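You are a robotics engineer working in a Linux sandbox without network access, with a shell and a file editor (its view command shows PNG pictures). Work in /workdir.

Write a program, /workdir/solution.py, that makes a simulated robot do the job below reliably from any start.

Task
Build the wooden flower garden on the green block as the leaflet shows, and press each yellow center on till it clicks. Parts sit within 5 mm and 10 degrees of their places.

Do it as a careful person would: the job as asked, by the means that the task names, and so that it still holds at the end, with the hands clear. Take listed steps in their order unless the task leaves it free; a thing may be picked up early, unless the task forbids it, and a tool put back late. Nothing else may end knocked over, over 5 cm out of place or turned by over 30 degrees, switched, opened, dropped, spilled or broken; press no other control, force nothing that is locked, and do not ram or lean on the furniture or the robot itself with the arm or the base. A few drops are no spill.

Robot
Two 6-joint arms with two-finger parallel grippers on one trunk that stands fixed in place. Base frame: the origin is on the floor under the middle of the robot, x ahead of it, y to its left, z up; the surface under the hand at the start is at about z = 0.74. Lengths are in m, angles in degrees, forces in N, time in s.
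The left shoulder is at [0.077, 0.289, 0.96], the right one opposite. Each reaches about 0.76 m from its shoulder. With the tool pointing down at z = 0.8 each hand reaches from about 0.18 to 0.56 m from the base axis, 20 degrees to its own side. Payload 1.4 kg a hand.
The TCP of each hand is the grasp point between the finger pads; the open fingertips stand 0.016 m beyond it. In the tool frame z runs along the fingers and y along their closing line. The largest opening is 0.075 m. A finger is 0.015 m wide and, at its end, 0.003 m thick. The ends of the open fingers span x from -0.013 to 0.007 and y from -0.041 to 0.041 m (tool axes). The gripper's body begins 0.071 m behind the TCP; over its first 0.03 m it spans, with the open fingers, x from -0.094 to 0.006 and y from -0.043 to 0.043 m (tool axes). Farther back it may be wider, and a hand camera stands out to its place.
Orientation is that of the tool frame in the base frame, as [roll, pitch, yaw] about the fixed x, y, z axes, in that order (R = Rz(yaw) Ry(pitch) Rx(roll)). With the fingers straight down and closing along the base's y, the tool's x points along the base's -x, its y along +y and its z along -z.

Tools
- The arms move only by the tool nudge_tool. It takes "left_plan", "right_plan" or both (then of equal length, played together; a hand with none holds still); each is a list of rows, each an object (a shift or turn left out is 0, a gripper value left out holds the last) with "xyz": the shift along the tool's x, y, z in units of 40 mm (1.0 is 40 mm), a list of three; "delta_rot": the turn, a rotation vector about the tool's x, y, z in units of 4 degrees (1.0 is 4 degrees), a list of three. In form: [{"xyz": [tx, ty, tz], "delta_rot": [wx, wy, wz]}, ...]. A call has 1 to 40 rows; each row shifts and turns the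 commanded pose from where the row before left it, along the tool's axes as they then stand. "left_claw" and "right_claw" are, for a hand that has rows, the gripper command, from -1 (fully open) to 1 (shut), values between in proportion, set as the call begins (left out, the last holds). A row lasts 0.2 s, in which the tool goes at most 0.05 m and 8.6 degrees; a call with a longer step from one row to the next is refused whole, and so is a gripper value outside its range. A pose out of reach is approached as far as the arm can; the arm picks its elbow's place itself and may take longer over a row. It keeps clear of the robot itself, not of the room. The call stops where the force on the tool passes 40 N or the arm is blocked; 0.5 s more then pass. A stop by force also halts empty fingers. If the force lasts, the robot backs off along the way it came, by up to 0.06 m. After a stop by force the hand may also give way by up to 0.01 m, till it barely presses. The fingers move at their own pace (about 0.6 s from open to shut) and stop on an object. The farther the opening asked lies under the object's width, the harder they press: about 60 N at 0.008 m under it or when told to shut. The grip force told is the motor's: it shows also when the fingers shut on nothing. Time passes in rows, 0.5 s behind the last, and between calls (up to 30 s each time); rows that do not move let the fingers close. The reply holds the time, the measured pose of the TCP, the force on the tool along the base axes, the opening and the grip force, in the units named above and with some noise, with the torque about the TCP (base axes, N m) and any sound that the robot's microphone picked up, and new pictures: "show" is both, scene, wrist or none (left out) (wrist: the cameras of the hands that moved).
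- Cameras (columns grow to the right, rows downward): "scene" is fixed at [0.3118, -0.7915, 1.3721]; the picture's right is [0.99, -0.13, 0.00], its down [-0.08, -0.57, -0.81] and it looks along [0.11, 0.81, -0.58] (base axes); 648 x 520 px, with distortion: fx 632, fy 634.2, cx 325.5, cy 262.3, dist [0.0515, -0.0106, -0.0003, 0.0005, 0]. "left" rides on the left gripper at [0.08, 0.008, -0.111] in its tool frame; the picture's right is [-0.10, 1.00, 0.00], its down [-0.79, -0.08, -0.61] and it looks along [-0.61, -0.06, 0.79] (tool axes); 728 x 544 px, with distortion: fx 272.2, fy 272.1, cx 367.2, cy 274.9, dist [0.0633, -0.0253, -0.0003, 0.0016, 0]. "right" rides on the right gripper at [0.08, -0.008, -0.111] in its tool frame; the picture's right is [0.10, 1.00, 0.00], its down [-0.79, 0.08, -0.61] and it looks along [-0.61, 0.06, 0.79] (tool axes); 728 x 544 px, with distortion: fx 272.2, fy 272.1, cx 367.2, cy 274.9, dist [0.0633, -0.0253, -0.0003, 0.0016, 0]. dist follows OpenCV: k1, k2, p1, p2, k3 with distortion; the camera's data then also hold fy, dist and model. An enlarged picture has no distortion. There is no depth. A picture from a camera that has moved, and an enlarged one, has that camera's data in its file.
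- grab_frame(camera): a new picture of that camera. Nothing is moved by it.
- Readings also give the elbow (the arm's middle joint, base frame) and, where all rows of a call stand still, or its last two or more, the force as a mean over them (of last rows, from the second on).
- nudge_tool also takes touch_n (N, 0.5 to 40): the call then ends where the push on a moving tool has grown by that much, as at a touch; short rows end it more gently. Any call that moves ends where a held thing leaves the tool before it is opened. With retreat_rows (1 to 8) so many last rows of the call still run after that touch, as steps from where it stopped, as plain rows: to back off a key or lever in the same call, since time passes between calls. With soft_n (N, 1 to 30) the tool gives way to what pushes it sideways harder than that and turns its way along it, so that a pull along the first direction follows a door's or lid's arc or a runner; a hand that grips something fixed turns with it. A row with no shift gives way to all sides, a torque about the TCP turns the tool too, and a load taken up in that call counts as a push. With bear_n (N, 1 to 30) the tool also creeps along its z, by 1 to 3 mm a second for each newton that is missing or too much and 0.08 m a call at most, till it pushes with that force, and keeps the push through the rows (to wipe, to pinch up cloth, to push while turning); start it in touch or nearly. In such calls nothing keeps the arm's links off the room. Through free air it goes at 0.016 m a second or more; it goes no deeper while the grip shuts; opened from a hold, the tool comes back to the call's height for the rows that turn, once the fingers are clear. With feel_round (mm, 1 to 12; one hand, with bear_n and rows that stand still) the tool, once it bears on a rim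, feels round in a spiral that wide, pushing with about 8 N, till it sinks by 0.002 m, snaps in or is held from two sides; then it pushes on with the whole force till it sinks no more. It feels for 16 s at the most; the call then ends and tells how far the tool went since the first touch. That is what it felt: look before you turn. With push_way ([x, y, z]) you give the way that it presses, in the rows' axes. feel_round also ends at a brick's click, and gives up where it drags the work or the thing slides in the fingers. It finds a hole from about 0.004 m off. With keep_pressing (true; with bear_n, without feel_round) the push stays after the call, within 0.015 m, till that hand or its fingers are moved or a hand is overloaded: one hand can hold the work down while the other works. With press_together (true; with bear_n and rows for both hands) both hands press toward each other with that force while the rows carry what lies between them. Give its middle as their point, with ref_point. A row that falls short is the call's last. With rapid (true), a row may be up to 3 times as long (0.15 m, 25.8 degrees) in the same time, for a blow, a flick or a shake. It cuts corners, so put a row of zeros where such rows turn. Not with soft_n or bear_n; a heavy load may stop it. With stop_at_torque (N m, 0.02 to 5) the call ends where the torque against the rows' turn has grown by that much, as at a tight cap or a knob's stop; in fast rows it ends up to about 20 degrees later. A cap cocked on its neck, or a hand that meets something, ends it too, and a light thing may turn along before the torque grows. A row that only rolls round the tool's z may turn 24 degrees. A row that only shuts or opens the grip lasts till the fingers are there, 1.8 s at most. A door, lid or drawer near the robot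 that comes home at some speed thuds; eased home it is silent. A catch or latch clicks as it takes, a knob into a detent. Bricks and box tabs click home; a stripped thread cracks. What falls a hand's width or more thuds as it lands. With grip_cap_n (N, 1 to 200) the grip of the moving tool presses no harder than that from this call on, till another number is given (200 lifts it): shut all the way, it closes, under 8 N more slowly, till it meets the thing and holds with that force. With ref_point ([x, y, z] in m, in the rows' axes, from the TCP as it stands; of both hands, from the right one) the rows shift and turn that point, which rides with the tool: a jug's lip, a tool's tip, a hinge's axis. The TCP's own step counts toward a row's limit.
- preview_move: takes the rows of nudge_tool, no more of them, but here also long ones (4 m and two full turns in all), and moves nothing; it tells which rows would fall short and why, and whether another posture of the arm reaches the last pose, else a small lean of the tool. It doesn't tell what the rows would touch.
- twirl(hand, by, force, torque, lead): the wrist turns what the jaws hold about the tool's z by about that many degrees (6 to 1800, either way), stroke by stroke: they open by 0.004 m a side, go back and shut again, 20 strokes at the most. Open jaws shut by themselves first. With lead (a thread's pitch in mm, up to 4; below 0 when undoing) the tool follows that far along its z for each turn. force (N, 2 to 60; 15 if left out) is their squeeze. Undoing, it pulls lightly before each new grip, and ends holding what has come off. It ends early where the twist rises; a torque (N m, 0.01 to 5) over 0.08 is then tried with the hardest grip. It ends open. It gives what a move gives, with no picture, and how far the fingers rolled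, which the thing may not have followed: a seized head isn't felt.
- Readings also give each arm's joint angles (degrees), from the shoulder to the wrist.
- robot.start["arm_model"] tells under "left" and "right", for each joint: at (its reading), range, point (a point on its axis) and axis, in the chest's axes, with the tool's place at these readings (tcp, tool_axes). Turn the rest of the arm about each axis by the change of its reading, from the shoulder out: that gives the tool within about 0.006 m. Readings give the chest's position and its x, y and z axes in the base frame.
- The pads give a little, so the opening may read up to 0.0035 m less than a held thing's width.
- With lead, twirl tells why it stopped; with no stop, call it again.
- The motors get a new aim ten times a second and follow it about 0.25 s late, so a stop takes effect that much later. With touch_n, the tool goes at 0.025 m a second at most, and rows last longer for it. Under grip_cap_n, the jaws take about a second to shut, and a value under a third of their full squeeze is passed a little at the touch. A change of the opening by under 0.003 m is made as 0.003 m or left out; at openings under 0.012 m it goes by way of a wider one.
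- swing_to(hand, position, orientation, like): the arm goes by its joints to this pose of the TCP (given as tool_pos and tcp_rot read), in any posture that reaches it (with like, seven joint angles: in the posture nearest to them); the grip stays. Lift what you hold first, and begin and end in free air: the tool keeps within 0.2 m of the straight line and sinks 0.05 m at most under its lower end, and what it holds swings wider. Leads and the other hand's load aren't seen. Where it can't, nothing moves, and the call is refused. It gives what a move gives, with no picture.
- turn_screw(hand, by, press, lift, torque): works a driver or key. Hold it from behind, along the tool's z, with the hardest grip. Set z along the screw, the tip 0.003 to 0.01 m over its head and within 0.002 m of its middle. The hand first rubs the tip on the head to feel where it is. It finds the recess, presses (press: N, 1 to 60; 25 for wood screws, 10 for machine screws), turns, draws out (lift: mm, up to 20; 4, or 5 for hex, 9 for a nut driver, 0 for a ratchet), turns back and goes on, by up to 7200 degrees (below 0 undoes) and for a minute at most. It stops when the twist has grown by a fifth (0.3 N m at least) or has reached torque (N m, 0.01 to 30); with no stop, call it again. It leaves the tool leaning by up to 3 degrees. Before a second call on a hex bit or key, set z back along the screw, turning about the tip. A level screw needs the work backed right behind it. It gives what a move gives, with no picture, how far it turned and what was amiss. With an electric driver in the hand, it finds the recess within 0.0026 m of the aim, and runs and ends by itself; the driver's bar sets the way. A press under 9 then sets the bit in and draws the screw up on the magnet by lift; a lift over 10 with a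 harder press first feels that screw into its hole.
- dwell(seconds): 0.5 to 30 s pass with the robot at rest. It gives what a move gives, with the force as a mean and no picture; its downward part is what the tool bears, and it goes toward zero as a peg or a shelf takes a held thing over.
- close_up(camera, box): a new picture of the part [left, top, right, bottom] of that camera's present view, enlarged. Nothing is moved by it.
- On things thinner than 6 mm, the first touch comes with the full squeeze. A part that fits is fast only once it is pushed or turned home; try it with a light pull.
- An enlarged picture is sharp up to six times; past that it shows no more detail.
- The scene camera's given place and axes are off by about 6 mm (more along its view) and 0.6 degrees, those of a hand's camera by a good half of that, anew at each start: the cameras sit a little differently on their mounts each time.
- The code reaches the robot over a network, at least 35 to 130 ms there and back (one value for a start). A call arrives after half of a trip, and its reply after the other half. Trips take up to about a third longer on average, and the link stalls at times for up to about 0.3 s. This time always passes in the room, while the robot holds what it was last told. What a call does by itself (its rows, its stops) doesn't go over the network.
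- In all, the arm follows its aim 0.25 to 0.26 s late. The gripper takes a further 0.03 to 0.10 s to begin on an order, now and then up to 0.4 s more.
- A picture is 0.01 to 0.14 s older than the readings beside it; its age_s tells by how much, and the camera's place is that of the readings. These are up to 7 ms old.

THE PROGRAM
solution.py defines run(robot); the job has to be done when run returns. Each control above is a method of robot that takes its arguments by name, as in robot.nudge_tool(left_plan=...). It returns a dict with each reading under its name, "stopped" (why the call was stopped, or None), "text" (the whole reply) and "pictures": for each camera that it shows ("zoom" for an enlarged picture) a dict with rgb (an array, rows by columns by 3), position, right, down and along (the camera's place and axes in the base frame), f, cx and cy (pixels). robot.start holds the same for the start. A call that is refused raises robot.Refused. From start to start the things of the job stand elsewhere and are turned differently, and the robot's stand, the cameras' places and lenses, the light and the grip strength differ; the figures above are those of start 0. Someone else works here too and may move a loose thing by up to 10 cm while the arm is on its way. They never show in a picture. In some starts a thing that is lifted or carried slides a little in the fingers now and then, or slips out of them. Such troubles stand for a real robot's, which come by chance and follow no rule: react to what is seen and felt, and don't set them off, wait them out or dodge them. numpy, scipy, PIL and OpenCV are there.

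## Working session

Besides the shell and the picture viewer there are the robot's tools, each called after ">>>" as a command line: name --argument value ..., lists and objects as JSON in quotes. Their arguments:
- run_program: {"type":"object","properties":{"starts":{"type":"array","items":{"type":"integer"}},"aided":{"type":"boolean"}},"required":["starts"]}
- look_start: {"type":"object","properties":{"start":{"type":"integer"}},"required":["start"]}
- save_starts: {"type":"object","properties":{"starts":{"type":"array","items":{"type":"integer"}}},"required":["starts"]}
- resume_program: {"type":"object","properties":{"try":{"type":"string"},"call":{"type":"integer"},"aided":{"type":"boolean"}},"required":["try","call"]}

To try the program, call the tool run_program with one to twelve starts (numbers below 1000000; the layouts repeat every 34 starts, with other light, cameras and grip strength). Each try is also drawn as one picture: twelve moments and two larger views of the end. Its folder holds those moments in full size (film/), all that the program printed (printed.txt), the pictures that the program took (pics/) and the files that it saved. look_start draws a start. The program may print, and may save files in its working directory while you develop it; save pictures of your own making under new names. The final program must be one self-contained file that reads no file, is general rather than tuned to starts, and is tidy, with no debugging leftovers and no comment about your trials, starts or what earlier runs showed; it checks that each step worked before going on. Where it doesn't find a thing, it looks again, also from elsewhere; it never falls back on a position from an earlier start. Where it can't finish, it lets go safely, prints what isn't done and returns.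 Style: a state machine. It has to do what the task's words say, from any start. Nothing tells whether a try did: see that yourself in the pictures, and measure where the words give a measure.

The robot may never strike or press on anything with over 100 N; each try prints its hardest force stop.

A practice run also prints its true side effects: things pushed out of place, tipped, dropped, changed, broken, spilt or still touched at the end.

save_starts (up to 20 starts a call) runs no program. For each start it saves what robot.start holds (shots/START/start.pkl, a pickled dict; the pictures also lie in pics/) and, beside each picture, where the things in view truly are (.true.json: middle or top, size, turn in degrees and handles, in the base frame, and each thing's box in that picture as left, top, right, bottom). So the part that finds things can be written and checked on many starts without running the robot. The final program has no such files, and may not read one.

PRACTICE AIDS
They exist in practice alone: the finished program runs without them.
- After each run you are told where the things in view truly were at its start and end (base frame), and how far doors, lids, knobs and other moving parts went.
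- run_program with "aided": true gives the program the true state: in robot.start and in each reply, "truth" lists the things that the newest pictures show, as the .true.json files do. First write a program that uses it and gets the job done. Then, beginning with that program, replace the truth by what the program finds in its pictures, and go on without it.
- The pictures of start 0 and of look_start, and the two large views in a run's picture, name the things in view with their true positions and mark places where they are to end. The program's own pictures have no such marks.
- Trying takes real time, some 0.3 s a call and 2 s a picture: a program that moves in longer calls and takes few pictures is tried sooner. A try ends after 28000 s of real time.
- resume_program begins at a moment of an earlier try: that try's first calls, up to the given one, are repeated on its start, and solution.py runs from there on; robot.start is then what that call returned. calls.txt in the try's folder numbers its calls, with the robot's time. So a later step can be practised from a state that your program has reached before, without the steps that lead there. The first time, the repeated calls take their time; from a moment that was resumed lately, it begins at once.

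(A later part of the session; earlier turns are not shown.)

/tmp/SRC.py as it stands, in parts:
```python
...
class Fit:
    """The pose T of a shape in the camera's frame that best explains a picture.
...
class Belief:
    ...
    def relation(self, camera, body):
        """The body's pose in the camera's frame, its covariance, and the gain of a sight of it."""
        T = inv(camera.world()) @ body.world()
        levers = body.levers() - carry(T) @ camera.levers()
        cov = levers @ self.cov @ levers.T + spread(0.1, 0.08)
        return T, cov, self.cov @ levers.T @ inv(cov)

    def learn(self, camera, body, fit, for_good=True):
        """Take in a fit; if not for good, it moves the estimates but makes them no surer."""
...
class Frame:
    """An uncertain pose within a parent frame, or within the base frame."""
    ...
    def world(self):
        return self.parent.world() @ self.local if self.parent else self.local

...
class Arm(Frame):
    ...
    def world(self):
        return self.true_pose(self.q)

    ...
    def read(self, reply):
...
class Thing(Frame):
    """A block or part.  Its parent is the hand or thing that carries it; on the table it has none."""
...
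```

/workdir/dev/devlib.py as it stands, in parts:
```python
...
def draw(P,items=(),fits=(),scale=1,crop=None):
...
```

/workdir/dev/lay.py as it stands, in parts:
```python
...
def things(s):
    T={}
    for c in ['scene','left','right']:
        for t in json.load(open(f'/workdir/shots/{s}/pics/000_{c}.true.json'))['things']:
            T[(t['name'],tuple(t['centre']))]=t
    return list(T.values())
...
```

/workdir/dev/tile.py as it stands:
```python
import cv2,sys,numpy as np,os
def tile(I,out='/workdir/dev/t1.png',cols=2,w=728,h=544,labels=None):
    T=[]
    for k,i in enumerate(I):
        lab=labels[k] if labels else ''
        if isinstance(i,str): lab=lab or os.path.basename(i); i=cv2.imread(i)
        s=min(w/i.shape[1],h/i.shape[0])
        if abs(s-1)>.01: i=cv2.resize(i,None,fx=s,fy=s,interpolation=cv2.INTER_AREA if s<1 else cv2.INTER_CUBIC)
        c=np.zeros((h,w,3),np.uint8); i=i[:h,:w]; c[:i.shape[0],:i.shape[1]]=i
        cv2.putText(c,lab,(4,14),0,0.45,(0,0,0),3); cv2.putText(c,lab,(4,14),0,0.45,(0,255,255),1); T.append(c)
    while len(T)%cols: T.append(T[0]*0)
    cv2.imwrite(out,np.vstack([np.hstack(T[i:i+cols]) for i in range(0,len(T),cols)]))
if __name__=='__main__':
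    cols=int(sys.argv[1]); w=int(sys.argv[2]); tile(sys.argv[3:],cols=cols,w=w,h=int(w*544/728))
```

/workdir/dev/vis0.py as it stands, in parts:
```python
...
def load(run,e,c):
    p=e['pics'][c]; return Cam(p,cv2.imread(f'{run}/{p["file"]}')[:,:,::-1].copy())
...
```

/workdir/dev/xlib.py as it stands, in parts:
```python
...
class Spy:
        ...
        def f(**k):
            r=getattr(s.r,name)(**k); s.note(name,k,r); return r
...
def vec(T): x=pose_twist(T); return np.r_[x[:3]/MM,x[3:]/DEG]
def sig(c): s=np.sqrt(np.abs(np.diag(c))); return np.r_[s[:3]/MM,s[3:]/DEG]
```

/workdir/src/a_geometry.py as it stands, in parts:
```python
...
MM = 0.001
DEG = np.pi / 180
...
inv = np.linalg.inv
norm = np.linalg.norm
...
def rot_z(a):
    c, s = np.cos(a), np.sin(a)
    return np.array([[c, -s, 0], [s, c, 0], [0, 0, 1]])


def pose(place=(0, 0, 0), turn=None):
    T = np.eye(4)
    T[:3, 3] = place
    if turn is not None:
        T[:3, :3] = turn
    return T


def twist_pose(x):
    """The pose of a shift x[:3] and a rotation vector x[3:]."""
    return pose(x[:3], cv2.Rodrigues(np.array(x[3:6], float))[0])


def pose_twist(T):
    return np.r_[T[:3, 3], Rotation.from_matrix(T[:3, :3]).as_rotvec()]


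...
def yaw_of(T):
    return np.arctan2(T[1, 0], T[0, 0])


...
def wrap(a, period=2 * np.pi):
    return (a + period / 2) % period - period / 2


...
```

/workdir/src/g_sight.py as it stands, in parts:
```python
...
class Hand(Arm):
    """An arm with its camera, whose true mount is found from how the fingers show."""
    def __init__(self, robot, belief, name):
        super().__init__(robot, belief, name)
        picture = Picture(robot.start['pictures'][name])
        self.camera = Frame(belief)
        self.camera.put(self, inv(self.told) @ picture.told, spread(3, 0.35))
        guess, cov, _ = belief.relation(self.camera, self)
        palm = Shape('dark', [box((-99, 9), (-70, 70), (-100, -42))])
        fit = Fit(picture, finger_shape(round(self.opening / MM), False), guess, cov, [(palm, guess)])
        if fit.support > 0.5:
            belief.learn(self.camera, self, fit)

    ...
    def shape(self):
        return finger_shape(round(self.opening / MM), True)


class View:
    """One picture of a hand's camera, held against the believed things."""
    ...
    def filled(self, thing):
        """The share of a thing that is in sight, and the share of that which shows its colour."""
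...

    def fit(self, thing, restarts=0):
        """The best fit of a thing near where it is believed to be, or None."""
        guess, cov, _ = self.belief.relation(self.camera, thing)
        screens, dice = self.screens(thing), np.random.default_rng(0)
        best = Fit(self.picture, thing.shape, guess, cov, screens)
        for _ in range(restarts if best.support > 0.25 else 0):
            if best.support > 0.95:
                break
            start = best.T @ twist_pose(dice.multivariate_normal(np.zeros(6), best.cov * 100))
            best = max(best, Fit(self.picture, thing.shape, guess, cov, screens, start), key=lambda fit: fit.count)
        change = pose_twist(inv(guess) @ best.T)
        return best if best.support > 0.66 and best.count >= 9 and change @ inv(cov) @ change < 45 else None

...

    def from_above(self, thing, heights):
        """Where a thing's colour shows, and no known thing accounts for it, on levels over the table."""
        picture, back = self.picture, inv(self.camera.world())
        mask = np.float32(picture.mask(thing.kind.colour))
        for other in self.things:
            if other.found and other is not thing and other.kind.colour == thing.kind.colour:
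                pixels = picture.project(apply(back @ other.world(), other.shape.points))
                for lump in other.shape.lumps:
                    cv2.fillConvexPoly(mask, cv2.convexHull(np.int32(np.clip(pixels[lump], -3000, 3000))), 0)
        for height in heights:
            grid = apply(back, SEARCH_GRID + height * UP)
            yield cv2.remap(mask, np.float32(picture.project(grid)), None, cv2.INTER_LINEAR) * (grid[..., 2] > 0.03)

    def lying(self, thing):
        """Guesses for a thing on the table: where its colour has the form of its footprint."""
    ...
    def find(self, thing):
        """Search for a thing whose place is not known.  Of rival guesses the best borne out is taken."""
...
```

>>> run_program --starts '[0,1,5,7,8,10,13,16,17,20,26,33]' --aided true

```text
start 0: the program ran to its end; ended at 27 s after 13 calls; force stops 0; side effects: none; picture: runs/010_start0/film.png
truly, at the start (base frame, m): lawn block middle [0.384, -0.113, 0.753], turned -87.0 degrees; short stem middle [0.4, -0.345, 0.797], turned -149.0 degrees; leaf pair middle [0.567, 0.13, 0.744], turned 92.0 degrees; pink blossom middle [0.516, 0.21, 0.744], turned -164.0 degrees; long stem middle [0.443, -0.319, 0.83], turned -149.0 degrees; leaf pair middle [0.378, 0.168, 0.744], turned 109.0 degrees; purple blossom middle [0.292, 0.086, 0.744], turned -86.0 degrees; middling stem middle [0.358, -0.371, 0.812], turned -149.0 degrees; leaf pair middle [0.558, -0.055, 0.744], turned 23.0 degrees; red blossom middle [0.527, -0.13, 0.744], turned 14.0 degrees; picket fence middle [0.356, -0.321, 0.776], turned -149.0 degrees; wooden toadstool middle [0.552, -0.23, 0.766], turned -2.0 degrees; flower center middle [0.268, -0.034, 0.748], turned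 86.0 degrees; flower center middle [0.497, -0.029, 0.748], turned 60.0 degrees; flower center middle [0.324, 0.145, 0.748], turned 16.0 degrees; stem block middle [0.367, -0.34, 0.752], turned -149.0 degrees
truly, at the end (base frame, m): lawn block middle [0.384, -0.113, 0.753], turned -87.0 degrees; short stem middle [0.4, -0.345, 0.797], turned -149.0 degrees; leaf pair middle [0.567, 0.13, 0.744], turned 92.0 degrees; pink blossom middle [0.516, 0.21, 0.744], turned -164.0 degrees; long stem middle [0.443, -0.319, 0.83], turned -149.0 degrees; leaf pair middle [0.378, 0.168, 0.744], turned 109.0 degrees; purple blossom middle [0.292, 0.086, 0.744], turned -86.0 degrees; middling stem middle [0.358, -0.371, 0.812], turned -149.0 degrees; leaf pair middle [0.558, -0.055, 0.744], turned 23.0 degrees; red blossom middle [0.527, -0.13, 0.744], turned 14.0 degrees; picket fence middle [0.356, -0.321, 0.776], turned -149.0 degrees; wooden toadstool middle [0.552, -0.23, 0.766], turned -2.0 degrees; flower center middle [0.268, -0.034, 0.748], turned 86.0 degrees; flower center middle [0.497, -0.029, 0.748], turned 60.0 degrees; flower center middle [0.324, 0.145, 0.748], turned 16.0 degrees; worn pad middle [0.3, 0.345, 0.744], turned 180.0 degrees

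start 1: the program ran to its end; ended at 29 s after 13 calls; force stops 0; side effects: none; picture: runs/010_start1/film.png
truly, at the start (base frame, m): lawn block middle [0.247, -0.252, 0.753], turned -100.0 degrees; short stem middle [0.252, -0.463, 0.797], turned -177.0 degrees; leaf pair middle [0.247, 0.077, 0.744], turned 99.0 degrees; pink blossom middle [0.421, -0.214, 0.744], turned 60.0 degrees; long stem middle [0.302, -0.461, 0.83], turned -177.0 degrees; leaf pair middle [0.357, -0.045, 0.744], turned 151.0 degrees; purple blossom middle [0.325, 0.063, 0.744], turned 17.0 degrees; middling stem middle [0.202, -0.466, 0.812], turned -177.0 degrees; leaf pair middle [0.191, -0.544, 0.744], turned 122.0 degrees; red blossom middle [0.236, -0.066, 0.744], turned -81.0 degrees; picket fence middle [0.225, -0.421, 0.776], turned -177.0 degrees; wooden toadstool middle [0.365, -0.446, 0.766], turned 102.0 degrees; flower center middle [0.356, -0.215, 0.748], turned -159.0 degrees; flower center middle [0.29, 0.003, 0.748], turned -141.0 degrees; flower center middle [0.436, -0.301, 0.748], turned 150.0 degrees; stem block middle [0.226, -0.443, 0.752], turned -177.0 degrees
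truly, at the end (base frame, m): lawn block middle [0.247, -0.252, 0.753], turned -100.0 degrees; short stem middle [0.252, -0.463, 0.797], turned -177.0 degrees; leaf pair middle [0.247, 0.077, 0.744], turned 99.0 degrees; pink blossom middle [0.421, -0.214, 0.744], turned 60.0 degrees; long stem middle [0.302, -0.461, 0.83], turned -177.0 degrees; leaf pair middle [0.357, -0.045, 0.744], turned 151.0 degrees; purple blossom middle [0.325, 0.063, 0.744], turned 17.0 degrees; middling stem middle [0.202, -0.466, 0.812], turned -177.0 degrees; leaf pair middle [0.191, -0.544, 0.744], turned 122.0 degrees; red blossom middle [0.236, -0.066, 0.744], turned -81.0 degrees; picket fence middle [0.225, -0.421, 0.776], turned -177.0 degrees; wooden toadstool middle [0.365, -0.446, 0.766], turned 102.0 degrees; flower center middle [0.356, -0.215, 0.748], turned -159.0 degrees; flower center middle [0.29, 0.003, 0.748], turned -141.0 degrees; flower center middle [0.436, -0.301, 0.748], turned 150.0 degrees; stem block middle [0.226, -0.443, 0.752], turned -177.0 degrees

start 5: the program ran to its end; ended at 28 s after 13 calls; force stops 0; side effects: none; picture: runs/010_start5/film.png
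truly, at the start (base frame, m): lawn block middle [0.421, -0.092, 0.753], turned -85.0 degrees; short stem middle [0.475, -0.297, 0.797], turned 180.0 degrees; leaf pair middle [0.532, 0.308, 0.744], turned -27.0 degrees; pink blossom middle [0.645, 0.132, 0.744], turned -24.0 degrees; long stem middle [0.525, -0.297, 0.83], turned 180.0 degrees; leaf pair middle [0.559, 0.127, 0.744], turned -102.0 degrees; purple blossom middle [0.31, 0.213, 0.744], turned 138.0 degrees; middling stem middle [0.425, -0.297, 0.812], turned 180.0 degrees; leaf pair middle [0.609, -0.066, 0.744], turned -156.0 degrees; red blossom middle [0.638, -0.219, 0.744], turned -57.0 degrees; picket fence middle [0.45, -0.253, 0.776], turned 180.0 degrees; wooden toadstool middle [0.558, -0.352, 0.766], turned -116.0 degrees; flower center middle [0.466, 0.123, 0.748], turned -57.0 degrees; flower center middle [0.403, 0.256, 0.748], turned 135.0 degrees; flower center middle [0.529, -0.03, 0.748], turned -151.0 degrees; new pad middle [0.37, 0.49, 0.744], turned 180.0 degrees
truly, at the end (base frame, m): lawn block middle [0.421, -0.092, 0.753], turned -85.0 degrees; short stem middle [0.475, -0.297, 0.797], turned 180.0 degrees; leaf pair middle [0.532, 0.308, 0.744], turned -27.0 degrees; pink blossom middle [0.645, 0.132, 0.744], turned -24.0 degrees; long stem middle [0.525, -0.297, 0.83], turned 180.0 degrees; leaf pair middle [0.559, 0.127, 0.744], turned -102.0 degrees; purple blossom middle [0.31, 0.213, 0.744], turned 138.0 degrees; middling stem middle [0.425, -0.297, 0.812], turned 180.0 degrees; leaf pair middle [0.609, -0.066, 0.744], turned -156.0 degrees; red blossom middle [0.638, -0.219, 0.744], turned -57.0 degrees; picket fence middle [0.45, -0.253, 0.776], turned 180.0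 degrees; wooden toadstool middle [0.558, -0.352, 0.766], turned -116.0 degrees; flower center middle [0.466, 0.123, 0.748], turned -57.0 degrees; flower center middle [0.403, 0.256, 0.748], turned 135.0 degrees; flower center middle [0.529, -0.03, 0.748], turned -151.0 degrees; worn pad middle [0.35, 0.395, 0.744], turned 180.0 degrees

start 7: the program ran to its end; ended at 29 s after 13 calls; force stops 0; side effects: none; picture: runs/010_start7/film.png
truly, at the start (base frame, m): lawn block middle [0.41, -0.141, 0.753], turned -106.0 degrees; short stem middle [0.441, -0.395, 0.797], turned 173.0 degrees; leaf pair middle [0.339, 0.041, 0.744], turned -144.0 degrees; pink blossom middle [0.495, 0.181, 0.744], turned -132.0 degrees; long stem middle [0.49, -0.401, 0.83], turned 173.0 degrees; leaf pair middle [0.454, 0.089, 0.744], turned -132.0 degrees; purple blossom middle [0.615, 0.013, 0.744], turned 154.0 degrees; middling stem middle [0.391, -0.389, 0.812], turned 173.0 degrees; leaf pair middle [0.542, -0.224, 0.744], turned 11.0 degrees; red blossom middle [0.635, 0.127, 0.744], turned -69.0 degrees; picket fence middle [0.421, -0.349, 0.776], turned 173.0 degrees; wooden toadstool middle [0.546, -0.459, 0.766], turned -9.0 degrees; flower center middle [0.55, -0.094, 0.748], turned 159.0 degrees; flower center middle [0.613, -0.176, 0.748], turned -24.0 degrees; flower center middle [0.333, 0.106, 0.748], turned 128.0 degrees; worn pad middle [0.35, 0.295, 0.744], turned 180.0 degrees
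truly, at the end (base frame, m): lawn block middle [0.41, -0.141, 0.753], turned -106.0 degrees; short stem middle [0.441, -0.395, 0.797], turned 173.0 degrees; leaf pair middle [0.339, 0.041, 0.744], turned -144.0 degrees; pink blossom middle [0.495, 0.181, 0.744], turned -132.0 degrees; long stem middle [0.49, -0.401, 0.83], turned 173.0 degrees; leaf pair middle [0.454, 0.089, 0.744], turned -132.0 degrees; purple blossom middle [0.615, 0.013, 0.744], turned 154.0 degrees; middling stem middle [0.391, -0.389, 0.812], turned 173.0 degrees; leaf pair middle [0.542, -0.224, 0.744], turned 11.0 degrees; red blossom middle [0.635, 0.127, 0.744], turned -69.0 degrees; picket fence middle [0.421, -0.349, 0.776], turned 173.0 degrees; wooden toadstool middle [0.546, -0.459, 0.766], turned -9.0 degrees; flower center middle [0.55, -0.094, 0.748], turned 159.0 degrees; flower center middle [0.613, -0.176, 0.748], turned -24.0 degrees; flower center middle [0.333, 0.106, 0.748], turned 128.0 degrees; new pad middle [0.37, 0.39, 0.744], turned 180.0 degrees

start 8: the program ran to its end; ended at 28 s after 13 calls; force stops 0; side effects: none; picture: runs/010_start8/film.png
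truly, at the start (base frame, m): lawn block middle [0.395, -0.106, 0.753], turned -97.0 degrees; short stem middle [0.444, -0.439, 0.797], turned 179.0 degrees; leaf pair middle [0.442, 0.178, 0.744], turned 135.0 degrees; pink blossom middle [0.481, 0.076, 0.744], turned -99.0 degrees; long stem middle [0.494, -0.439, 0.83], turned 179.0 degrees; leaf pair middle [0.635, 0.047, 0.744], turned 38.0 degrees; purple blossom middle [0.543, -0.012, 0.744], turned -157.0 degrees; middling stem middle [0.394, -0.438, 0.812], turned 179.0 degrees; leaf pair middle [0.63, -0.016, 0.744], turned -165.0 degrees; red blossom middle [0.532, -0.105, 0.744], turned 137.0 degrees; picket fence middle [0.42, -0.395, 0.776], turned 179.0 degrees; wooden toadstool middle [0.568, -0.257, 0.766], turned -159.0 degrees; flower center middle [0.316, 0.068, 0.748], turned -123.0 degrees; flower center middle [0.355, 0.233, 0.748], turned 34.0 degrees; flower center middle [0.559, 0.182, 0.748], turned -174.0 degrees; stem block middle [0.419, -0.417, 0.752], turned 179.0 degrees
truly, at the end (base frame, m): lawn block middle [0.395, -0.106, 0.753], turned -97.0 degrees; short stem middle [0.444, -0.439, 0.797], turned 179.0 degrees; leaf pair middle [0.442, 0.178, 0.744], turned 135.0 degrees; pink blossom middle [0.481, 0.076, 0.744], turned -99.0 degrees; long stem middle [0.494, -0.439, 0.83], turned 179.0 degrees; leaf pair middle [0.635, 0.047, 0.744], turned 38.0 degrees; purple blossom middle [0.543, -0.012, 0.744], turned -157.0 degrees; middling stem middle [0.394, -0.438, 0.812], turned 179.0 degrees; leaf pair middle [0.63, -0.016, 0.744], turned -165.0 degrees; red blossom middle [0.532, -0.105, 0.744], turned 137.0 degrees; picket fence middle [0.42, -0.395, 0.776], turned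 179.0 degrees; wooden toadstool middle [0.568, -0.257, 0.766], turned -159.0 degrees; flower center middle [0.316, 0.068, 0.748], turned -123.0 degrees; flower center middle [0.355, 0.233, 0.748], turned 34.0 degrees; flower center middle [0.559, 0.182, 0.748], turned -174.0 degrees; new pad middle [0.37, 0.39, 0.744], turned 180.0 degrees

start 10: the program ran to its end; ended at 29 s after 13 calls; force stops 0; side effects: none; picture: runs/010_start10/film.png
truly, at the start (base frame, m): lawn block middle [0.388, -0.031, 0.753], turned -104.0 degrees; short stem middle [0.497, -0.303, 0.797], turned -154.0 degrees; leaf pair middle [0.342, 0.181, 0.744], turned 83.0 degrees; pink blossom middle [0.521, 0.292, 0.744], turned 30.0 degrees; long stem middle [0.542, -0.282, 0.83], turned -154.0 degrees; leaf pair middle [0.297, 0.331, 0.744], turned -92.0 degrees; purple blossom middle [0.603, 0.168, 0.744], turned -52.0 degrees; middling stem middle [0.452, -0.325, 0.812], turned -154.0 degrees; leaf pair middle [0.507, -0.049, 0.744], turned 117.0 degrees; red blossom middle [0.635, 0.038, 0.744], turned 101.0 degrees; picket fence middle [0.456, -0.274, 0.776], turned -154.0 degrees; wooden toadstool middle [0.509, 0.041, 0.766], turned -75.0 degrees; flower center middle [0.52, -0.182, 0.748], turned 162.0 degrees; flower center middle [0.523, 0.171, 0.748], turned -8.0 degrees; flower center middle [0.421, 0.245, 0.748], turned -71.0 degrees; worn pad middle [0.35, 0.395, 0.744], turned 180.0 degrees
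truly, at the end (base frame, m): lawn block middle [0.388, -0.031, 0.753], turned -104.0 degrees; short stem middle [0.497, -0.303, 0.797], turned -154.0 degrees; leaf pair middle [0.342, 0.181, 0.744], turned 83.0 degrees; pink blossom middle [0.521, 0.292, 0.744], turned 30.0 degrees; long stem middle [0.542, -0.282, 0.83], turned -154.0 degrees; leaf pair middle [0.297, 0.331, 0.744], turned -92.0 degrees; purple blossom middle [0.603, 0.168, 0.744], turned -52.0 degrees; middling stem middle [0.452, -0.325, 0.812], turned -154.0 degrees; leaf pair middle [0.507, -0.049, 0.744], turned 117.0 degrees; red blossom middle [0.635, 0.038, 0.744], turned 101.0 degrees; picket fence middle [0.456, -0.274, 0.776], turned -154.0 degrees; wooden toadstool middle [0.509, 0.041, 0.766], turned -75.0 degrees; flower center middle [0.52, -0.182, 0.748], turned 162.0 degrees; flower center middle [0.523, 0.171, 0.748], turned -8.0 degrees; flower center middle [0.421, 0.245, 0.748], turned -71.0 degrees; worn pad middle [0.35, 0.395, 0.744], turned 180.0 degrees

start 13: the program ran to its end; ended at 30 s after 13 calls; force stops 0; side effects: none; picture: runs/010_start13/film.png
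truly, at the start (base frame, m): lawn block middle [0.313, -0.243, 0.753], turned -70.0 degrees; short stem middle [0.394, -0.485, 0.797], turned 177.0 degrees; leaf pair middle [0.362, 0.005, 0.744], turned -114.0 degrees; pink blossom middle [0.475, 0.063, 0.744], turned 111.0 degrees; long stem middle [0.444, -0.487, 0.83], turned 177.0 degrees; leaf pair middle [0.551, 0.112, 0.744], turned -65.0 degrees; purple blossom middle [0.561, -0.051, 0.744], turned 13.0 degrees; middling stem middle [0.344, -0.482, 0.812], turned 177.0 degrees; leaf pair middle [0.513, -0.187, 0.744], turned 99.0 degrees; red blossom middle [0.531, -0.4, 0.744], turned 57.0 degrees; picket fence middle [0.372, -0.439, 0.776], turned 177.0 degrees; wooden toadstool middle [0.547, -0.474, 0.766], turned 29.0 degrees; flower center middle [0.465, -0.179, 0.748], turned 126.0 degrees; flower center middle [0.278, 0.07, 0.748], turned -84.0 degrees; flower center middle [0.508, -0.266, 0.748], turned 79.0 degrees; stem block middle [0.37, -0.461, 0.752], turned 177.0 degrees
truly, at the end (base frame, m): lawn block middle [0.313, -0.243, 0.753], turned -70.0 degrees; short stem middle [0.394, -0.485, 0.797], turned 177.0 degrees; leaf pair middle [0.362, 0.005, 0.744], turned -114.0 degrees; pink blossom middle [0.475, 0.063, 0.744], turned 111.0 degrees; long stem middle [0.444, -0.487, 0.83], turned 177.0 degrees; leaf pair middle [0.551, 0.112, 0.744], turned -65.0 degrees; purple blossom middle [0.561, -0.051, 0.744], turned 13.0 degrees; middling stem middle [0.344, -0.482, 0.812], turned 177.0 degrees; leaf pair middle [0.513, -0.187, 0.744], turned 99.0 degrees; red blossom middle [0.531, -0.4, 0.744], turned 57.0 degrees; picket fence middle [0.372, -0.439, 0.776], turned 177.0 degrees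; wooden toadstool middle [0.547, -0.474, 0.766], turned 29.0 degrees; flower center middle [0.465, -0.179, 0.748], turned 126.0 degrees; flower center middle [0.278, 0.07, 0.748], turned -84.0 degrees; flower center middle [0.508, -0.266, 0.748], turned 79.0 degrees; new pad middle [0.32, 0.34, 0.744], turned 180.0 degrees

start 16: the program ran to its end; ended at 28 s after 13 calls; force stops 0; side effects: none; picture: runs/010_start16/film.png
truly, at the start (base frame, m): lawn block middle [0.43, -0.193, 0.753], turned -123.0 degrees; short stem middle [0.475, -0.397, 0.797], turned 180.0 degrees; leaf pair middle [0.474, 0.133, 0.744], turned 39.0 degrees; pink blossom middle [0.387, -0.014, 0.744], turned -80.0 degrees; long stem middle [0.525, -0.397, 0.83], turned 180.0 degrees; leaf pair middle [0.655, 0.103, 0.744], turned -117.0 degrees; purple blossom middle [0.494, 0.047, 0.744], turned -114.0 degrees; middling stem middle [0.425, -0.397, 0.812], turned 180.0 degrees; leaf pair middle [0.598, -0.37, 0.744], turned 85.0 degrees; red blossom middle [0.594, -0.245, 0.744], turned -150.0 degrees; picket fence middle [0.45, -0.353, 0.776], turned 180.0 degrees; wooden toadstool middle [0.52, -0.456, 0.766], turned -165.0 degrees; flower center middle [0.37, 0.118, 0.748], turned 87.0 degrees; flower center middle [0.343, 0.171, 0.748], turned -153.0 degrees; flower center middle [0.538, 0.187, 0.748], turned -159.0 degrees; new pad middle [0.37, 0.39, 0.744], turned 180.0 degrees
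truly, at the end (base frame, m): lawn block middle [0.43, -0.193, 0.753], turned -123.0 degrees; short stem middle [0.475, -0.397, 0.797], turned 180.0 degrees; leaf pair middle [0.474, 0.133, 0.744], turned 39.0 degrees; pink blossom middle [0.387, -0.014, 0.744], turned -80.0 degrees; long stem middle [0.525, -0.397, 0.83], turned 180.0 degrees; leaf pair middle [0.655, 0.103, 0.744], turned -117.0 degrees; purple blossom middle [0.494, 0.047, 0.744], turned -114.0 degrees; middling stem middle [0.425, -0.397, 0.812], turned 180.0 degrees; leaf pair middle [0.598, -0.37, 0.744], turned 85.0 degrees; red blossom middle [0.594, -0.245, 0.744], turned -150.0 degrees; picket fence middle [0.45, -0.353, 0.776], turned 180.0 degrees; wooden toadstool middle [0.52, -0.456, 0.766], turned -165.0 degrees; flower center middle [0.37, 0.118, 0.748], turned 87.0 degrees; flower center middle [0.343, 0.171, 0.748], turned -153.0 degrees; flower center middle [0.538, 0.187, 0.748], turned -159.0 degrees; new pad middle [0.37, 0.39, 0.744], turned 180.0 degrees

start 17: the program ran to its end; ended at 29 s after 13 calls; force stops 0; side effects: none; picture: runs/010_start17/film.png
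truly, at the start (base frame, m): lawn block middle [0.338, -0.1, 0.753], turned -89.0 degrees; short stem middle [0.483, -0.368, 0.797], turned -172.0 degrees; leaf pair middle [0.463, -0.082, 0.744], turned -154.0 degrees; pink blossom middle [0.445, 0.016, 0.744], turned 90.0 degrees; long stem middle [0.532, -0.361, 0.83], turned -172.0 degrees; leaf pair middle [0.35, 0.22, 0.744], turned 93.0 degrees; purple blossom middle [0.504, 0.248, 0.744], turned 8.0 degrees; middling stem middle [0.433, -0.375, 0.812], turned -172.0 degrees; leaf pair middle [0.459, -0.168, 0.744], turned -177.0 degrees; red blossom middle [0.553, -0.157, 0.744], turned 68.0 degrees; picket fence middle [0.452, -0.328, 0.776], turned -172.0 degrees; wooden toadstool middle [0.458, -0.257, 0.766], turned -58.0 degrees; flower center middle [0.419, 0.07, 0.748], turned 168.0 degrees; flower center middle [0.533, 0.143, 0.748], turned -79.0 degrees; flower center middle [0.441, 0.157, 0.748], turned 58.0 degrees; stem block middle [0.455, -0.35, 0.752], turned -172.0 degrees
truly, at the end (base frame, m): lawn block middle [0.338, -0.1, 0.753], turned -89.0 degrees; short stem middle [0.483, -0.368, 0.797], turned -172.0 degrees; leaf pair middle [0.463, -0.082, 0.744], turned -154.0 degrees; pink blossom middle [0.445, 0.016, 0.744], turned 90.0 degrees; long stem middle [0.532, -0.361, 0.83], turned -172.0 degrees; leaf pair middle [0.35, 0.22, 0.744], turned 93.0 degrees; purple blossom middle [0.504, 0.248, 0.744], turned 8.0 degrees; middling stem middle [0.433, -0.375, 0.812], turned -172.0 degrees; leaf pair middle [0.459, -0.168, 0.744], turned -177.0 degrees; red blossom middle [0.553, -0.157, 0.744], turned 68.0 degrees; picket fence middle [0.452, -0.328, 0.776], turned -172.0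 degrees; wooden toadstool middle [0.458, -0.257, 0.766], turned -58.0 degrees; flower center middle [0.419, 0.07, 0.748], turned 168.0 degrees; flower center middle [0.533, 0.143, 0.748], turned -79.0 degrees; flower center middle [0.441, 0.157, 0.748], turned 58.0 degrees; worn pad middle [0.3, 0.345, 0.744], turned 180.0 degrees

start 20: the program ran to its end; ended at 29 s after 13 calls; force stops 0; side effects: none; picture: runs/010_start20/film.png
truly, at the start (base frame, m): lawn block middle [0.42, -0.24, 0.753], turned -90.0 degrees; short stem middle [0.499, -0.53, 0.797], turned -174.0 degrees; leaf pair middle [0.597, -0.075, 0.744], turned 98.0 degrees; pink blossom middle [0.418, -0.025, 0.744], turned -34.0 degrees; long stem middle [0.549, -0.525, 0.83], turned -174.0 degrees; leaf pair middle [0.316, -0.055, 0.744], turned -56.0 degrees; purple blossom middle [0.323, 0.053, 0.744], turned -61.0 degrees; middling stem middle [0.45, -0.536, 0.812], turned -174.0 degrees; leaf pair middle [0.42, -0.409, 0.744], turned 127.0 degrees; red blossom middle [0.559, -0.18, 0.744], turned -147.0 degrees; picket fence middle [0.47, -0.489, 0.776], turned -174.0 degrees; wooden toadstool middle [0.556, -0.335, 0.766], turned 71.0 degrees; flower center middle [0.533, 0.045, 0.748], turned 136.0 degrees; flower center middle [0.312, -0.21, 0.748], turned 66.0 degrees; flower center middle [0.643, -0.243, 0.748], turned -154.0 degrees; worn pad middle [0.35, 0.195, 0.744], turned 180.0 degrees
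truly, at the end (base frame, m): lawn block middle [0.42, -0.24, 0.753], turned -90.0 degrees; short stem middle [0.499, -0.53, 0.797], turned -174.0 degrees; leaf pair middle [0.597, -0.075, 0.744], turned 98.0 degrees; pink blossom middle [0.418, -0.025, 0.744], turned -34.0 degrees; long stem middle [0.549, -0.525, 0.83], turned -174.0 degrees; leaf pair middle [0.316, -0.055, 0.744], turned -56.0 degrees; purple blossom middle [0.323, 0.053, 0.744], turned -61.0 degrees; middling stem middle [0.45, -0.536, 0.812], turned -174.0 degrees; leaf pair middle [0.42, -0.409, 0.744], turned 127.0 degrees; red blossom middle [0.559, -0.18, 0.744], turned -147.0 degrees; picket fence middle [0.47, -0.489, 0.776], turned -174.0 degrees; wooden toadstool middle [0.556, -0.335, 0.766], turned 71.0 degrees; flower center middle [0.533, 0.045, 0.748], turned 136.0 degrees; flower center middle [0.312, -0.21, 0.748], turned 66.0 degrees; flower center middle [0.643, -0.243, 0.748], turned -154.0 degrees; new pad middle [0.37, 0.29, 0.744], turned 180.0 degrees

start 26: the program ran to its end; ended at 30 s after 13 calls; force stops 0; side effects: none; picture: runs/010_start26/film.png
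truly, at the start (base frame, m): lawn block middle [0.404, -0.153, 0.753], turned -67.0 degrees; short stem middle [0.469, -0.425, 0.797], turned -167.0 degrees; leaf pair middle [0.469, 0.066, 0.744], turned -138.0 degrees; pink blossom middle [0.503, 0.207, 0.744], turned 164.0 degrees; long stem middle [0.517, -0.413, 0.83], turned -167.0 degrees; leaf pair middle [0.363, 0.133, 0.744], turned 42.0 degrees; purple blossom middle [0.589, 0.012, 0.744], turned 6.0 degrees; middling stem middle [0.42, -0.436, 0.812], turned -167.0 degrees; leaf pair middle [0.605, -0.227, 0.744], turned 65.0 degrees; red blossom middle [0.58, 0.112, 0.744], turned 116.0 degrees; picket fence middle [0.434, -0.387, 0.776], turned -167.0 degrees; wooden toadstool middle [0.671, -0.386, 0.766], turned 66.0 degrees; flower center middle [0.28, 0.132, 0.748], turned 32.0 degrees; flower center middle [0.387, 0.021, 0.748], turned 49.0 degrees; flower center middle [0.63, -0.148, 0.748], turned -20.0 degrees; stem block middle [0.439, -0.409, 0.752], turned -167.0 degrees
truly, at the end (base frame, m): lawn block middle [0.404, -0.153, 0.753], turned -67.0 degrees; short stem middle [0.469, -0.425, 0.797], turned -167.0 degrees; leaf pair middle [0.469, 0.066, 0.744], turned -138.0 degrees; pink blossom middle [0.503, 0.207, 0.744], turned 164.0 degrees; long stem middle [0.517, -0.413, 0.83], turned -167.0 degrees; leaf pair middle [0.363, 0.133, 0.744], turned 42.0 degrees; purple blossom middle [0.589, 0.012, 0.744], turned 6.0 degrees; middling stem middle [0.42, -0.436, 0.812], turned -167.0 degrees; leaf pair middle [0.605, -0.227, 0.744], turned 65.0 degrees; red blossom middle [0.58, 0.112, 0.744], turned 116.0 degrees; picket fence middle [0.434, -0.387, 0.776], turned -167.0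 degrees; wooden toadstool middle [0.671, -0.386, 0.766], turned 66.0 degrees; flower center middle [0.28, 0.132, 0.748], turned 32.0 degrees; flower center middle [0.387, 0.021, 0.748], turned 49.0 degrees; flower center middle [0.63, -0.148, 0.748], turned -20.0 degrees; new pad middle [0.37, 0.39, 0.744], turned 180.0 degrees

start 33: the program ran to its end; ended at 27 s after 13 calls; force stops 0; side effects: none; picture: runs/010_start33/film.png
truly, at the start (base frame, m): lawn block middle [0.314, -0.039, 0.753], turned -90.0 degrees; short stem middle [0.436, -0.309, 0.797], turned -174.0 degrees; leaf pair middle [0.412, 0.147, 0.744], turned 165.0 degrees; pink blossom middle [0.5, 0.28, 0.744], turned 96.0 degrees; long stem middle [0.485, -0.304, 0.83], turned -174.0 degrees; leaf pair middle [0.355, 0.22, 0.744], turned -110.0 degrees; purple blossom middle [0.548, 0.143, 0.744], turned -98.0 degrees; middling stem middle [0.386, -0.315, 0.812], turned -174.0 degrees; leaf pair middle [0.225, -0.197, 0.744], turned 175.0 degrees; red blossom middle [0.418, -0.024, 0.744], turned 162.0 degrees; picket fence middle [0.406, -0.268, 0.776], turned -174.0 degrees; wooden toadstool middle [0.338, -0.378, 0.766], turned 66.0 degrees; flower center middle [0.51, -0.011, 0.748], turned -3.0 degrees; flower center middle [0.443, 0.071, 0.748], turned 160.0 degrees; flower center middle [0.208, 0.024, 0.748], turned 27.0 degrees; stem block middle [0.408, -0.29, 0.752], turned -174.0 degrees
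truly, at the end (base frame, m): lawn block middle [0.314, -0.039, 0.753], turned -90.0 degrees; short stem middle [0.436, -0.309, 0.797], turned -174.0 degrees; leaf pair middle [0.412, 0.147, 0.744], turned 165.0 degrees; pink blossom middle [0.5, 0.28, 0.744], turned 96.0 degrees; long stem middle [0.485, -0.304, 0.83], turned -174.0 degrees; leaf pair middle [0.355, 0.22, 0.744], turned -110.0 degrees; purple blossom middle [0.548, 0.143, 0.744], turned -98.0 degrees; middling stem middle [0.386, -0.315, 0.812], turned -174.0 degrees; leaf pair middle [0.225, -0.197, 0.744], turned 175.0 degrees; red blossom middle [0.418, -0.024, 0.744], turned 162.0 degrees; picket fence middle [0.406, -0.268, 0.776], turned -174.0 degrees; wooden toadstool middle [0.338, -0.378, 0.766], turned 66.0 degrees; flower center middle [0.51, -0.011, 0.748], turned -3.0 degrees; flower center middle [0.443, 0.071, 0.748], turned 160.0 degrees; flower center middle [0.208, 0.024, 0.748], turned 27.0 degrees; worn pad middle [0.25, 0.395, 0.744], turned 180.0 degrees
```

```bash
cd /workdir; python3 - <<'E'
p='src/g_sight.py'; s=open(p).read()
a=s.index("    def fit(self"); b=s.index("    def from_above")
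s=s[:a]+'''    def fit(self, thing, restarts=0, start=None):
        """The best fit of a thing near where it is believed to be, or None."""
        guess, cov, _ = self.belief.relation(self.camera, thing)
        screens, dice = self.screens(thing), np.random.default_rng(0)
        best = Fit(self.picture, thing.shape, guess, cov, screens, start)
        for _ in range(restarts):
            if 0.25 < best.support < 0.95:
                start = best.T @ twist_pose(dice.multivariate_normal(np.zeros(6), best.cov * 100))
                best = max(best, Fit(self.picture, thing.shape, guess, cov, screens, start), key=lambda fit: fit.count)
        change = pose_twist(inv(guess) @ best.T)
        return best if best.support > 0.66 and best.count >= 9 and change @ inv(cov) @ change < 45 else None

    def observe(self, thing, restarts=0, start=None):
        """Fit a thing and learn from it.  A large correction is fitted anew before it counts."""
        fit = self.fit(thing, restarts, start)
        if fit and norm(pose_twist(inv(fit.guess) @ fit.T)[3:5]) > 1.5 * DEG:
            self.belief.learn(self.camera, thing, fit, for_good=False)
            fit = self.fit(thing, restarts) or fit
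        if fit:
            self.belief.learn(self.camera, thing, fit)
            thing.eyes.append(self.camera.world()[:3, 3])
        return fit

    def take_bearings(self, lawn):
        """A hand's first sight of the lawn block tells how far off its readings are."""
        if not lawn.found:
            return self.find(lawn)
        starts = (inv(self.camera.world()) @ T for rivals in self.lying(lawn) for T, in rivals
                  if abs(wrap(yaw_of(T) - yaw_of(lawn.world()))) < np.pi / 2)
        return any(self.observe(lawn, 3, start) for start in itertools.chain([None], starts))

    def review(self):
        """Check every thing that is not in a hand or in its place, and search for the missing."""
        lawn = self.things[0]
        if not self.hand.has_bearings:
            self.hand.has_bearings = self.take_bearings(lawn)
            if not self.hand.has_bearings:
                return
        loose = [thing for thing in self.things if not thing.parent]
        for thing in loose:
            if thing.found and not self.observe(thing, 2 * (thing is lawn)):
                sight, coloured = self.filled(thing)
                if sight > 0.6 and coloured < 0.3 or sight > 0.8 and not thing.certain:
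                    thing.eyes = []
        for thing in loose:
            if not thing.found:
                self.find(thing)

'''+s[b:]
s=s.replace('''        self.camera = Frame(belief)
''','''        self.camera, self.has_bearings = Frame(belief), False
''')
open(p,'w').write(s)
E
cat > dev/det1.py <<'E'
from devlib import *
from lay import things
class R: pass
NAMES=['lawn','long stem','middling stem','short stem','holder','fence','pink blossom','purple blossom','red blossom','toadstool','leaf','leaf','leaf','center','center','center']
TN={'fence':'picket fence','lawn':'lawn block','holder':'stem block','toadstool':'wooden toadstool','leaf':'leaf pair','center':'flower center'}
def data(run,e,h): p=dict(e['pics'][h]); p['rgb']=cv2.imread(f'{run}/{p["file"]}')[:,:,::-1]; return p
def survey(s,hook=None):
    run=f'runs/010_start{s}'; L=pickle.load(open(run+'/log.pkl','rb'))
    r=R(); r.start=dict(L[0],pictures={h:data(run,L[0],h) for h in('left','right')})
    B=Belief(); H={h:Hand(r,B,h) for h in('right','left')}; TH=[Thing(B,n) for n in NAMES]; hist=[]
    for e in L[1:]:
        for h in H:
            if h+'_plan' in e['kw']:
                H[h].read(e)
                if h in e['pics']:
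                    v=View(H[h],data(run,e,h),TH); v.review(); hist.append(''.join('.?#'[int(t.found)+int(t.certain)] for t in TH))
                    if hook: hook(v)
    return B,H,TH,hist
if __name__=='__main__':
  for s in map(int,sys.argv[1:]):
    t0=time.time(); B,H,TH,hist=survey(s)
    TR=things(s); out=[]; lw=[x for x in TR if x['name']=='lawn block'][0]; G=pose([*lw['centre'][:2],.766],rot_z(lw['yaw']*DEG))@inv(TH[0].world())
    for t in TH:
        if not t.certain: out.append(t.name[:3]+':-'); continue
        c=[x for x in TR if x['name']==TN.get(t.name,t.name)]
        if not c: continue
        W=G@t.world()@pose(t.shape.middle); x=min(c,key=lambda x:norm(x['centre'][:2]-W[:2,3])); d=norm(x['centre'][:2]-W[:2,3])/MM; a=abs(wrap(yaw_of(W)-x['yaw']*DEG,2*np.pi/t.kind.symmetry)/DEG)*(t.kind.symmetry<9)
        if d>3 or a>2: out.append('%s:%.0f/%.0f'%(t.name[:3],d,a))
    print(s,'%.0fs'%(time.time()-t0),'gauge %.0f %.1f'%(norm(lw['centre'][:2]-TH[0].world()[:2,3])/MM,yaw_of(G)/DEG),' '.join(out),'\n    ',' '.join(hist))
E
export OMP_NUM_THREADS=1; python3 dev/det1.py 0 1 5 7 8 10 > /tmp/a.txt 2>&1 &  python3 dev/det1.py 13 16 17 20 26 33 > /tmp/b.txt 2>&1; wait; cat /tmp/a.txt /tmp/b.txt
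```

```text
0 10s gauge 11 0.5 sho:- 
     ???.?????.?????? ##..#.#?#.?###?# ##?.#?#?#??###?# ##?.#?#?######?# ##?.#?#?######?# ##?.#?########## ###.############ ###.############
1 15s gauge 6 1.0 mid:- hol:- fen:- pur:3/0 lea:- 
     ?.....??????.??. #?.?..###.#?.##? ##?#??###?#?.### ##?#??###?#?.### ##?#??###?#?.### ##?#??###?##.### ##?#??######.### ##?#??######.###
5 23s gauge 39 -4.4 law:- lon:- mid:- sho:- hol:- fen:- pin:- pur:- red:- toa:- lea:- lea:- lea:- cen:- cen:- cen:- 
     ?.?.???????????? ?..????????????? ?????.???.?????? ?????.?????????? ???.?.??????.??? ???.?.??????.??? ???.?.??????.??? ???.?.??????.???
7 14s gauge 2 1.3 mid:- sho:- red:3/1 
     ??.????...?????? ##..###???#####? ##.?#####?###### ##.?#####?###### ##.######?###### ##..############ ##?.############ ##?.############
8 14s gauge 3 0.0 cen:3/0 
     ???...?.?.??.??? ###.?.#?#.##?#?# ###.#?###?####?# ###.#?########## ###?#?########## ###?#?########## ################ ################
10 15s gauge 10 0.2 pin:3/0 lea:- 
     ?.?.????..??.??? #???#?##?.?#.#?# ##??#####.?#.#?# #########?##.### #########.##.### #########?##?### ############?### ############?###
13 14s gauge 13 -0.3 toa:- lea:4/1 
     ?.??..???.?????. #.##?.###.###?#? #.###?###.###?#? #.###?###.###?## #?#######?###?## #?#######.###### #########?###### #########?######
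16 14s gauge 11 -1.3 mid:- sho:- toa:- lea:3/0 cen:3/0 
     ??..?????.??.??? ##..#####?##?#?# ##..#####?####?# ##..#####?###### ##.?#####?###### ##..#####.###### ##?.#####.###### ##?.#####.######
17 19s gauge 20 -0.4  
     ?.?????????????? ?...?.?????????? ???????????????? ?#?????##.###??? ##????###?###### ################ ################ ################
20 13s gauge 7 -0.9 lon:- sho:- 
     ?.?...?????????. #.#???#########? #.#.###########? #.#.###########? #?#?###########? ###.############ #.#?############ #.#?############
26 13s gauge 15 1.0 mid:- sho:- pin:4/0 cen:3/0 
     ??..????????.??? ##..#.####?#.?## ##..#?####?#??## ##..#?#######?## ##.?#########?## ##.?############ ##?.############ ##?.############
33 27s gauge 28 -3.7 lon:- mid:- sho:- hol:4/0 fen:- toa:- lea:- lea:- cen:- cen:- cen:- 
     ??.?????????.??. ?...?.???.??.??. ??..?????.??.??. ?...?????.??.??. ??..??.??.??.??. ??..??.??.??.??. #?.?#.??#???.?.. #?.?#.###?#?....
```

```bash
cd /workdir; cat > dev/t.py <<'E'
from det1 import *
ims=[]
old=View.review
def rv(v):
    t=v.things[0]; fits=[]
    if t.found:
        g,c,_=v.belief.relation(v.camera,t); f=Fit(v.picture,t.shape,g,c,v.screens(t)); fits=[f]; ch=pose_twist(inv(g)@f.T)
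        print('%.2f'%f.support,f.count,'chi %.0f'%(ch@inv(c)@ch),sig(c),vec(inv(g)@f.T))
    old(v); print('   ',v.hand.errors[:6]/DEG,v.hand.errors[18:21]/MM,v.hand.errors[21:]/DEG)
    ims.append(draw(v.picture,[(x.shape,inv(v.camera.world())@x.world()) for x in v.things if x.found and x is not t],fits)[:340])
    if len(ims)%3==0: raise StopIteration
View.review=rv
for s in(5,33):
    try: survey(s)
    except StopIteration: pass
tile(ims,cols=2,w=728,h=340)
E
rm -f dev/t1.png; python3 dev/t.py
```

```text
    [-0.97 -4.62  2.55 -2.03 -0.98  0.10] [-8.44 -7.71 -9.46] [ 0.62 -0.40 -0.16]
0.19 35 chi 6 [ 4.07  3.90  3.72  0.56  0.59  0.24] [-6.91 -5.17  0.67 -0.18  0.73  0.21]
    [-2.21 -2.61  1.38 -2.21 -2.10 -0.97] [-15.81  -9.18  -7.43] [ 0.19 -1.27 -0.36]
0.38 20 chi 2 [ 1.73  1.72  1.06  0.28  0.24  0.24] [-0.38  2.57  0.96  0.31  0.04 -0.07]
    [-2.00 -2.84  1.56 -2.29 -1.95 -0.53] [-15.89 -10.35  -8.07] [ 0.10 -1.50 -0.30]
    [-0.52 -2.79  1.20 -2.04 -0.26 -2.45] [-2.39 -7.79 -6.54] [ 0.55 -0.20 -0.09]
0.29 41 chi 4 [ 4.24  4.06  3.56  0.60  0.60  0.22] [-5.32  3.97  6.10  0.38  0.88 -0.09]
    [-1.09 -0.66 -0.31 -2.36 -0.57 -2.76] [-10.86 -11.26  -3.67] [ 0.32 -0.48 -0.19]
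0.00 0 chi 0 [ 1.92  1.81  1.04  0.29  0.25  0.24] [-0.00 -0.00  0.00 -0.00  0.00 -0.00]
    [-0.98 -0.75 -0.23 -2.42 -0.50 -2.55] [-10.62 -12.20  -3.73] [ 0.25 -0.57 -0.17]
```

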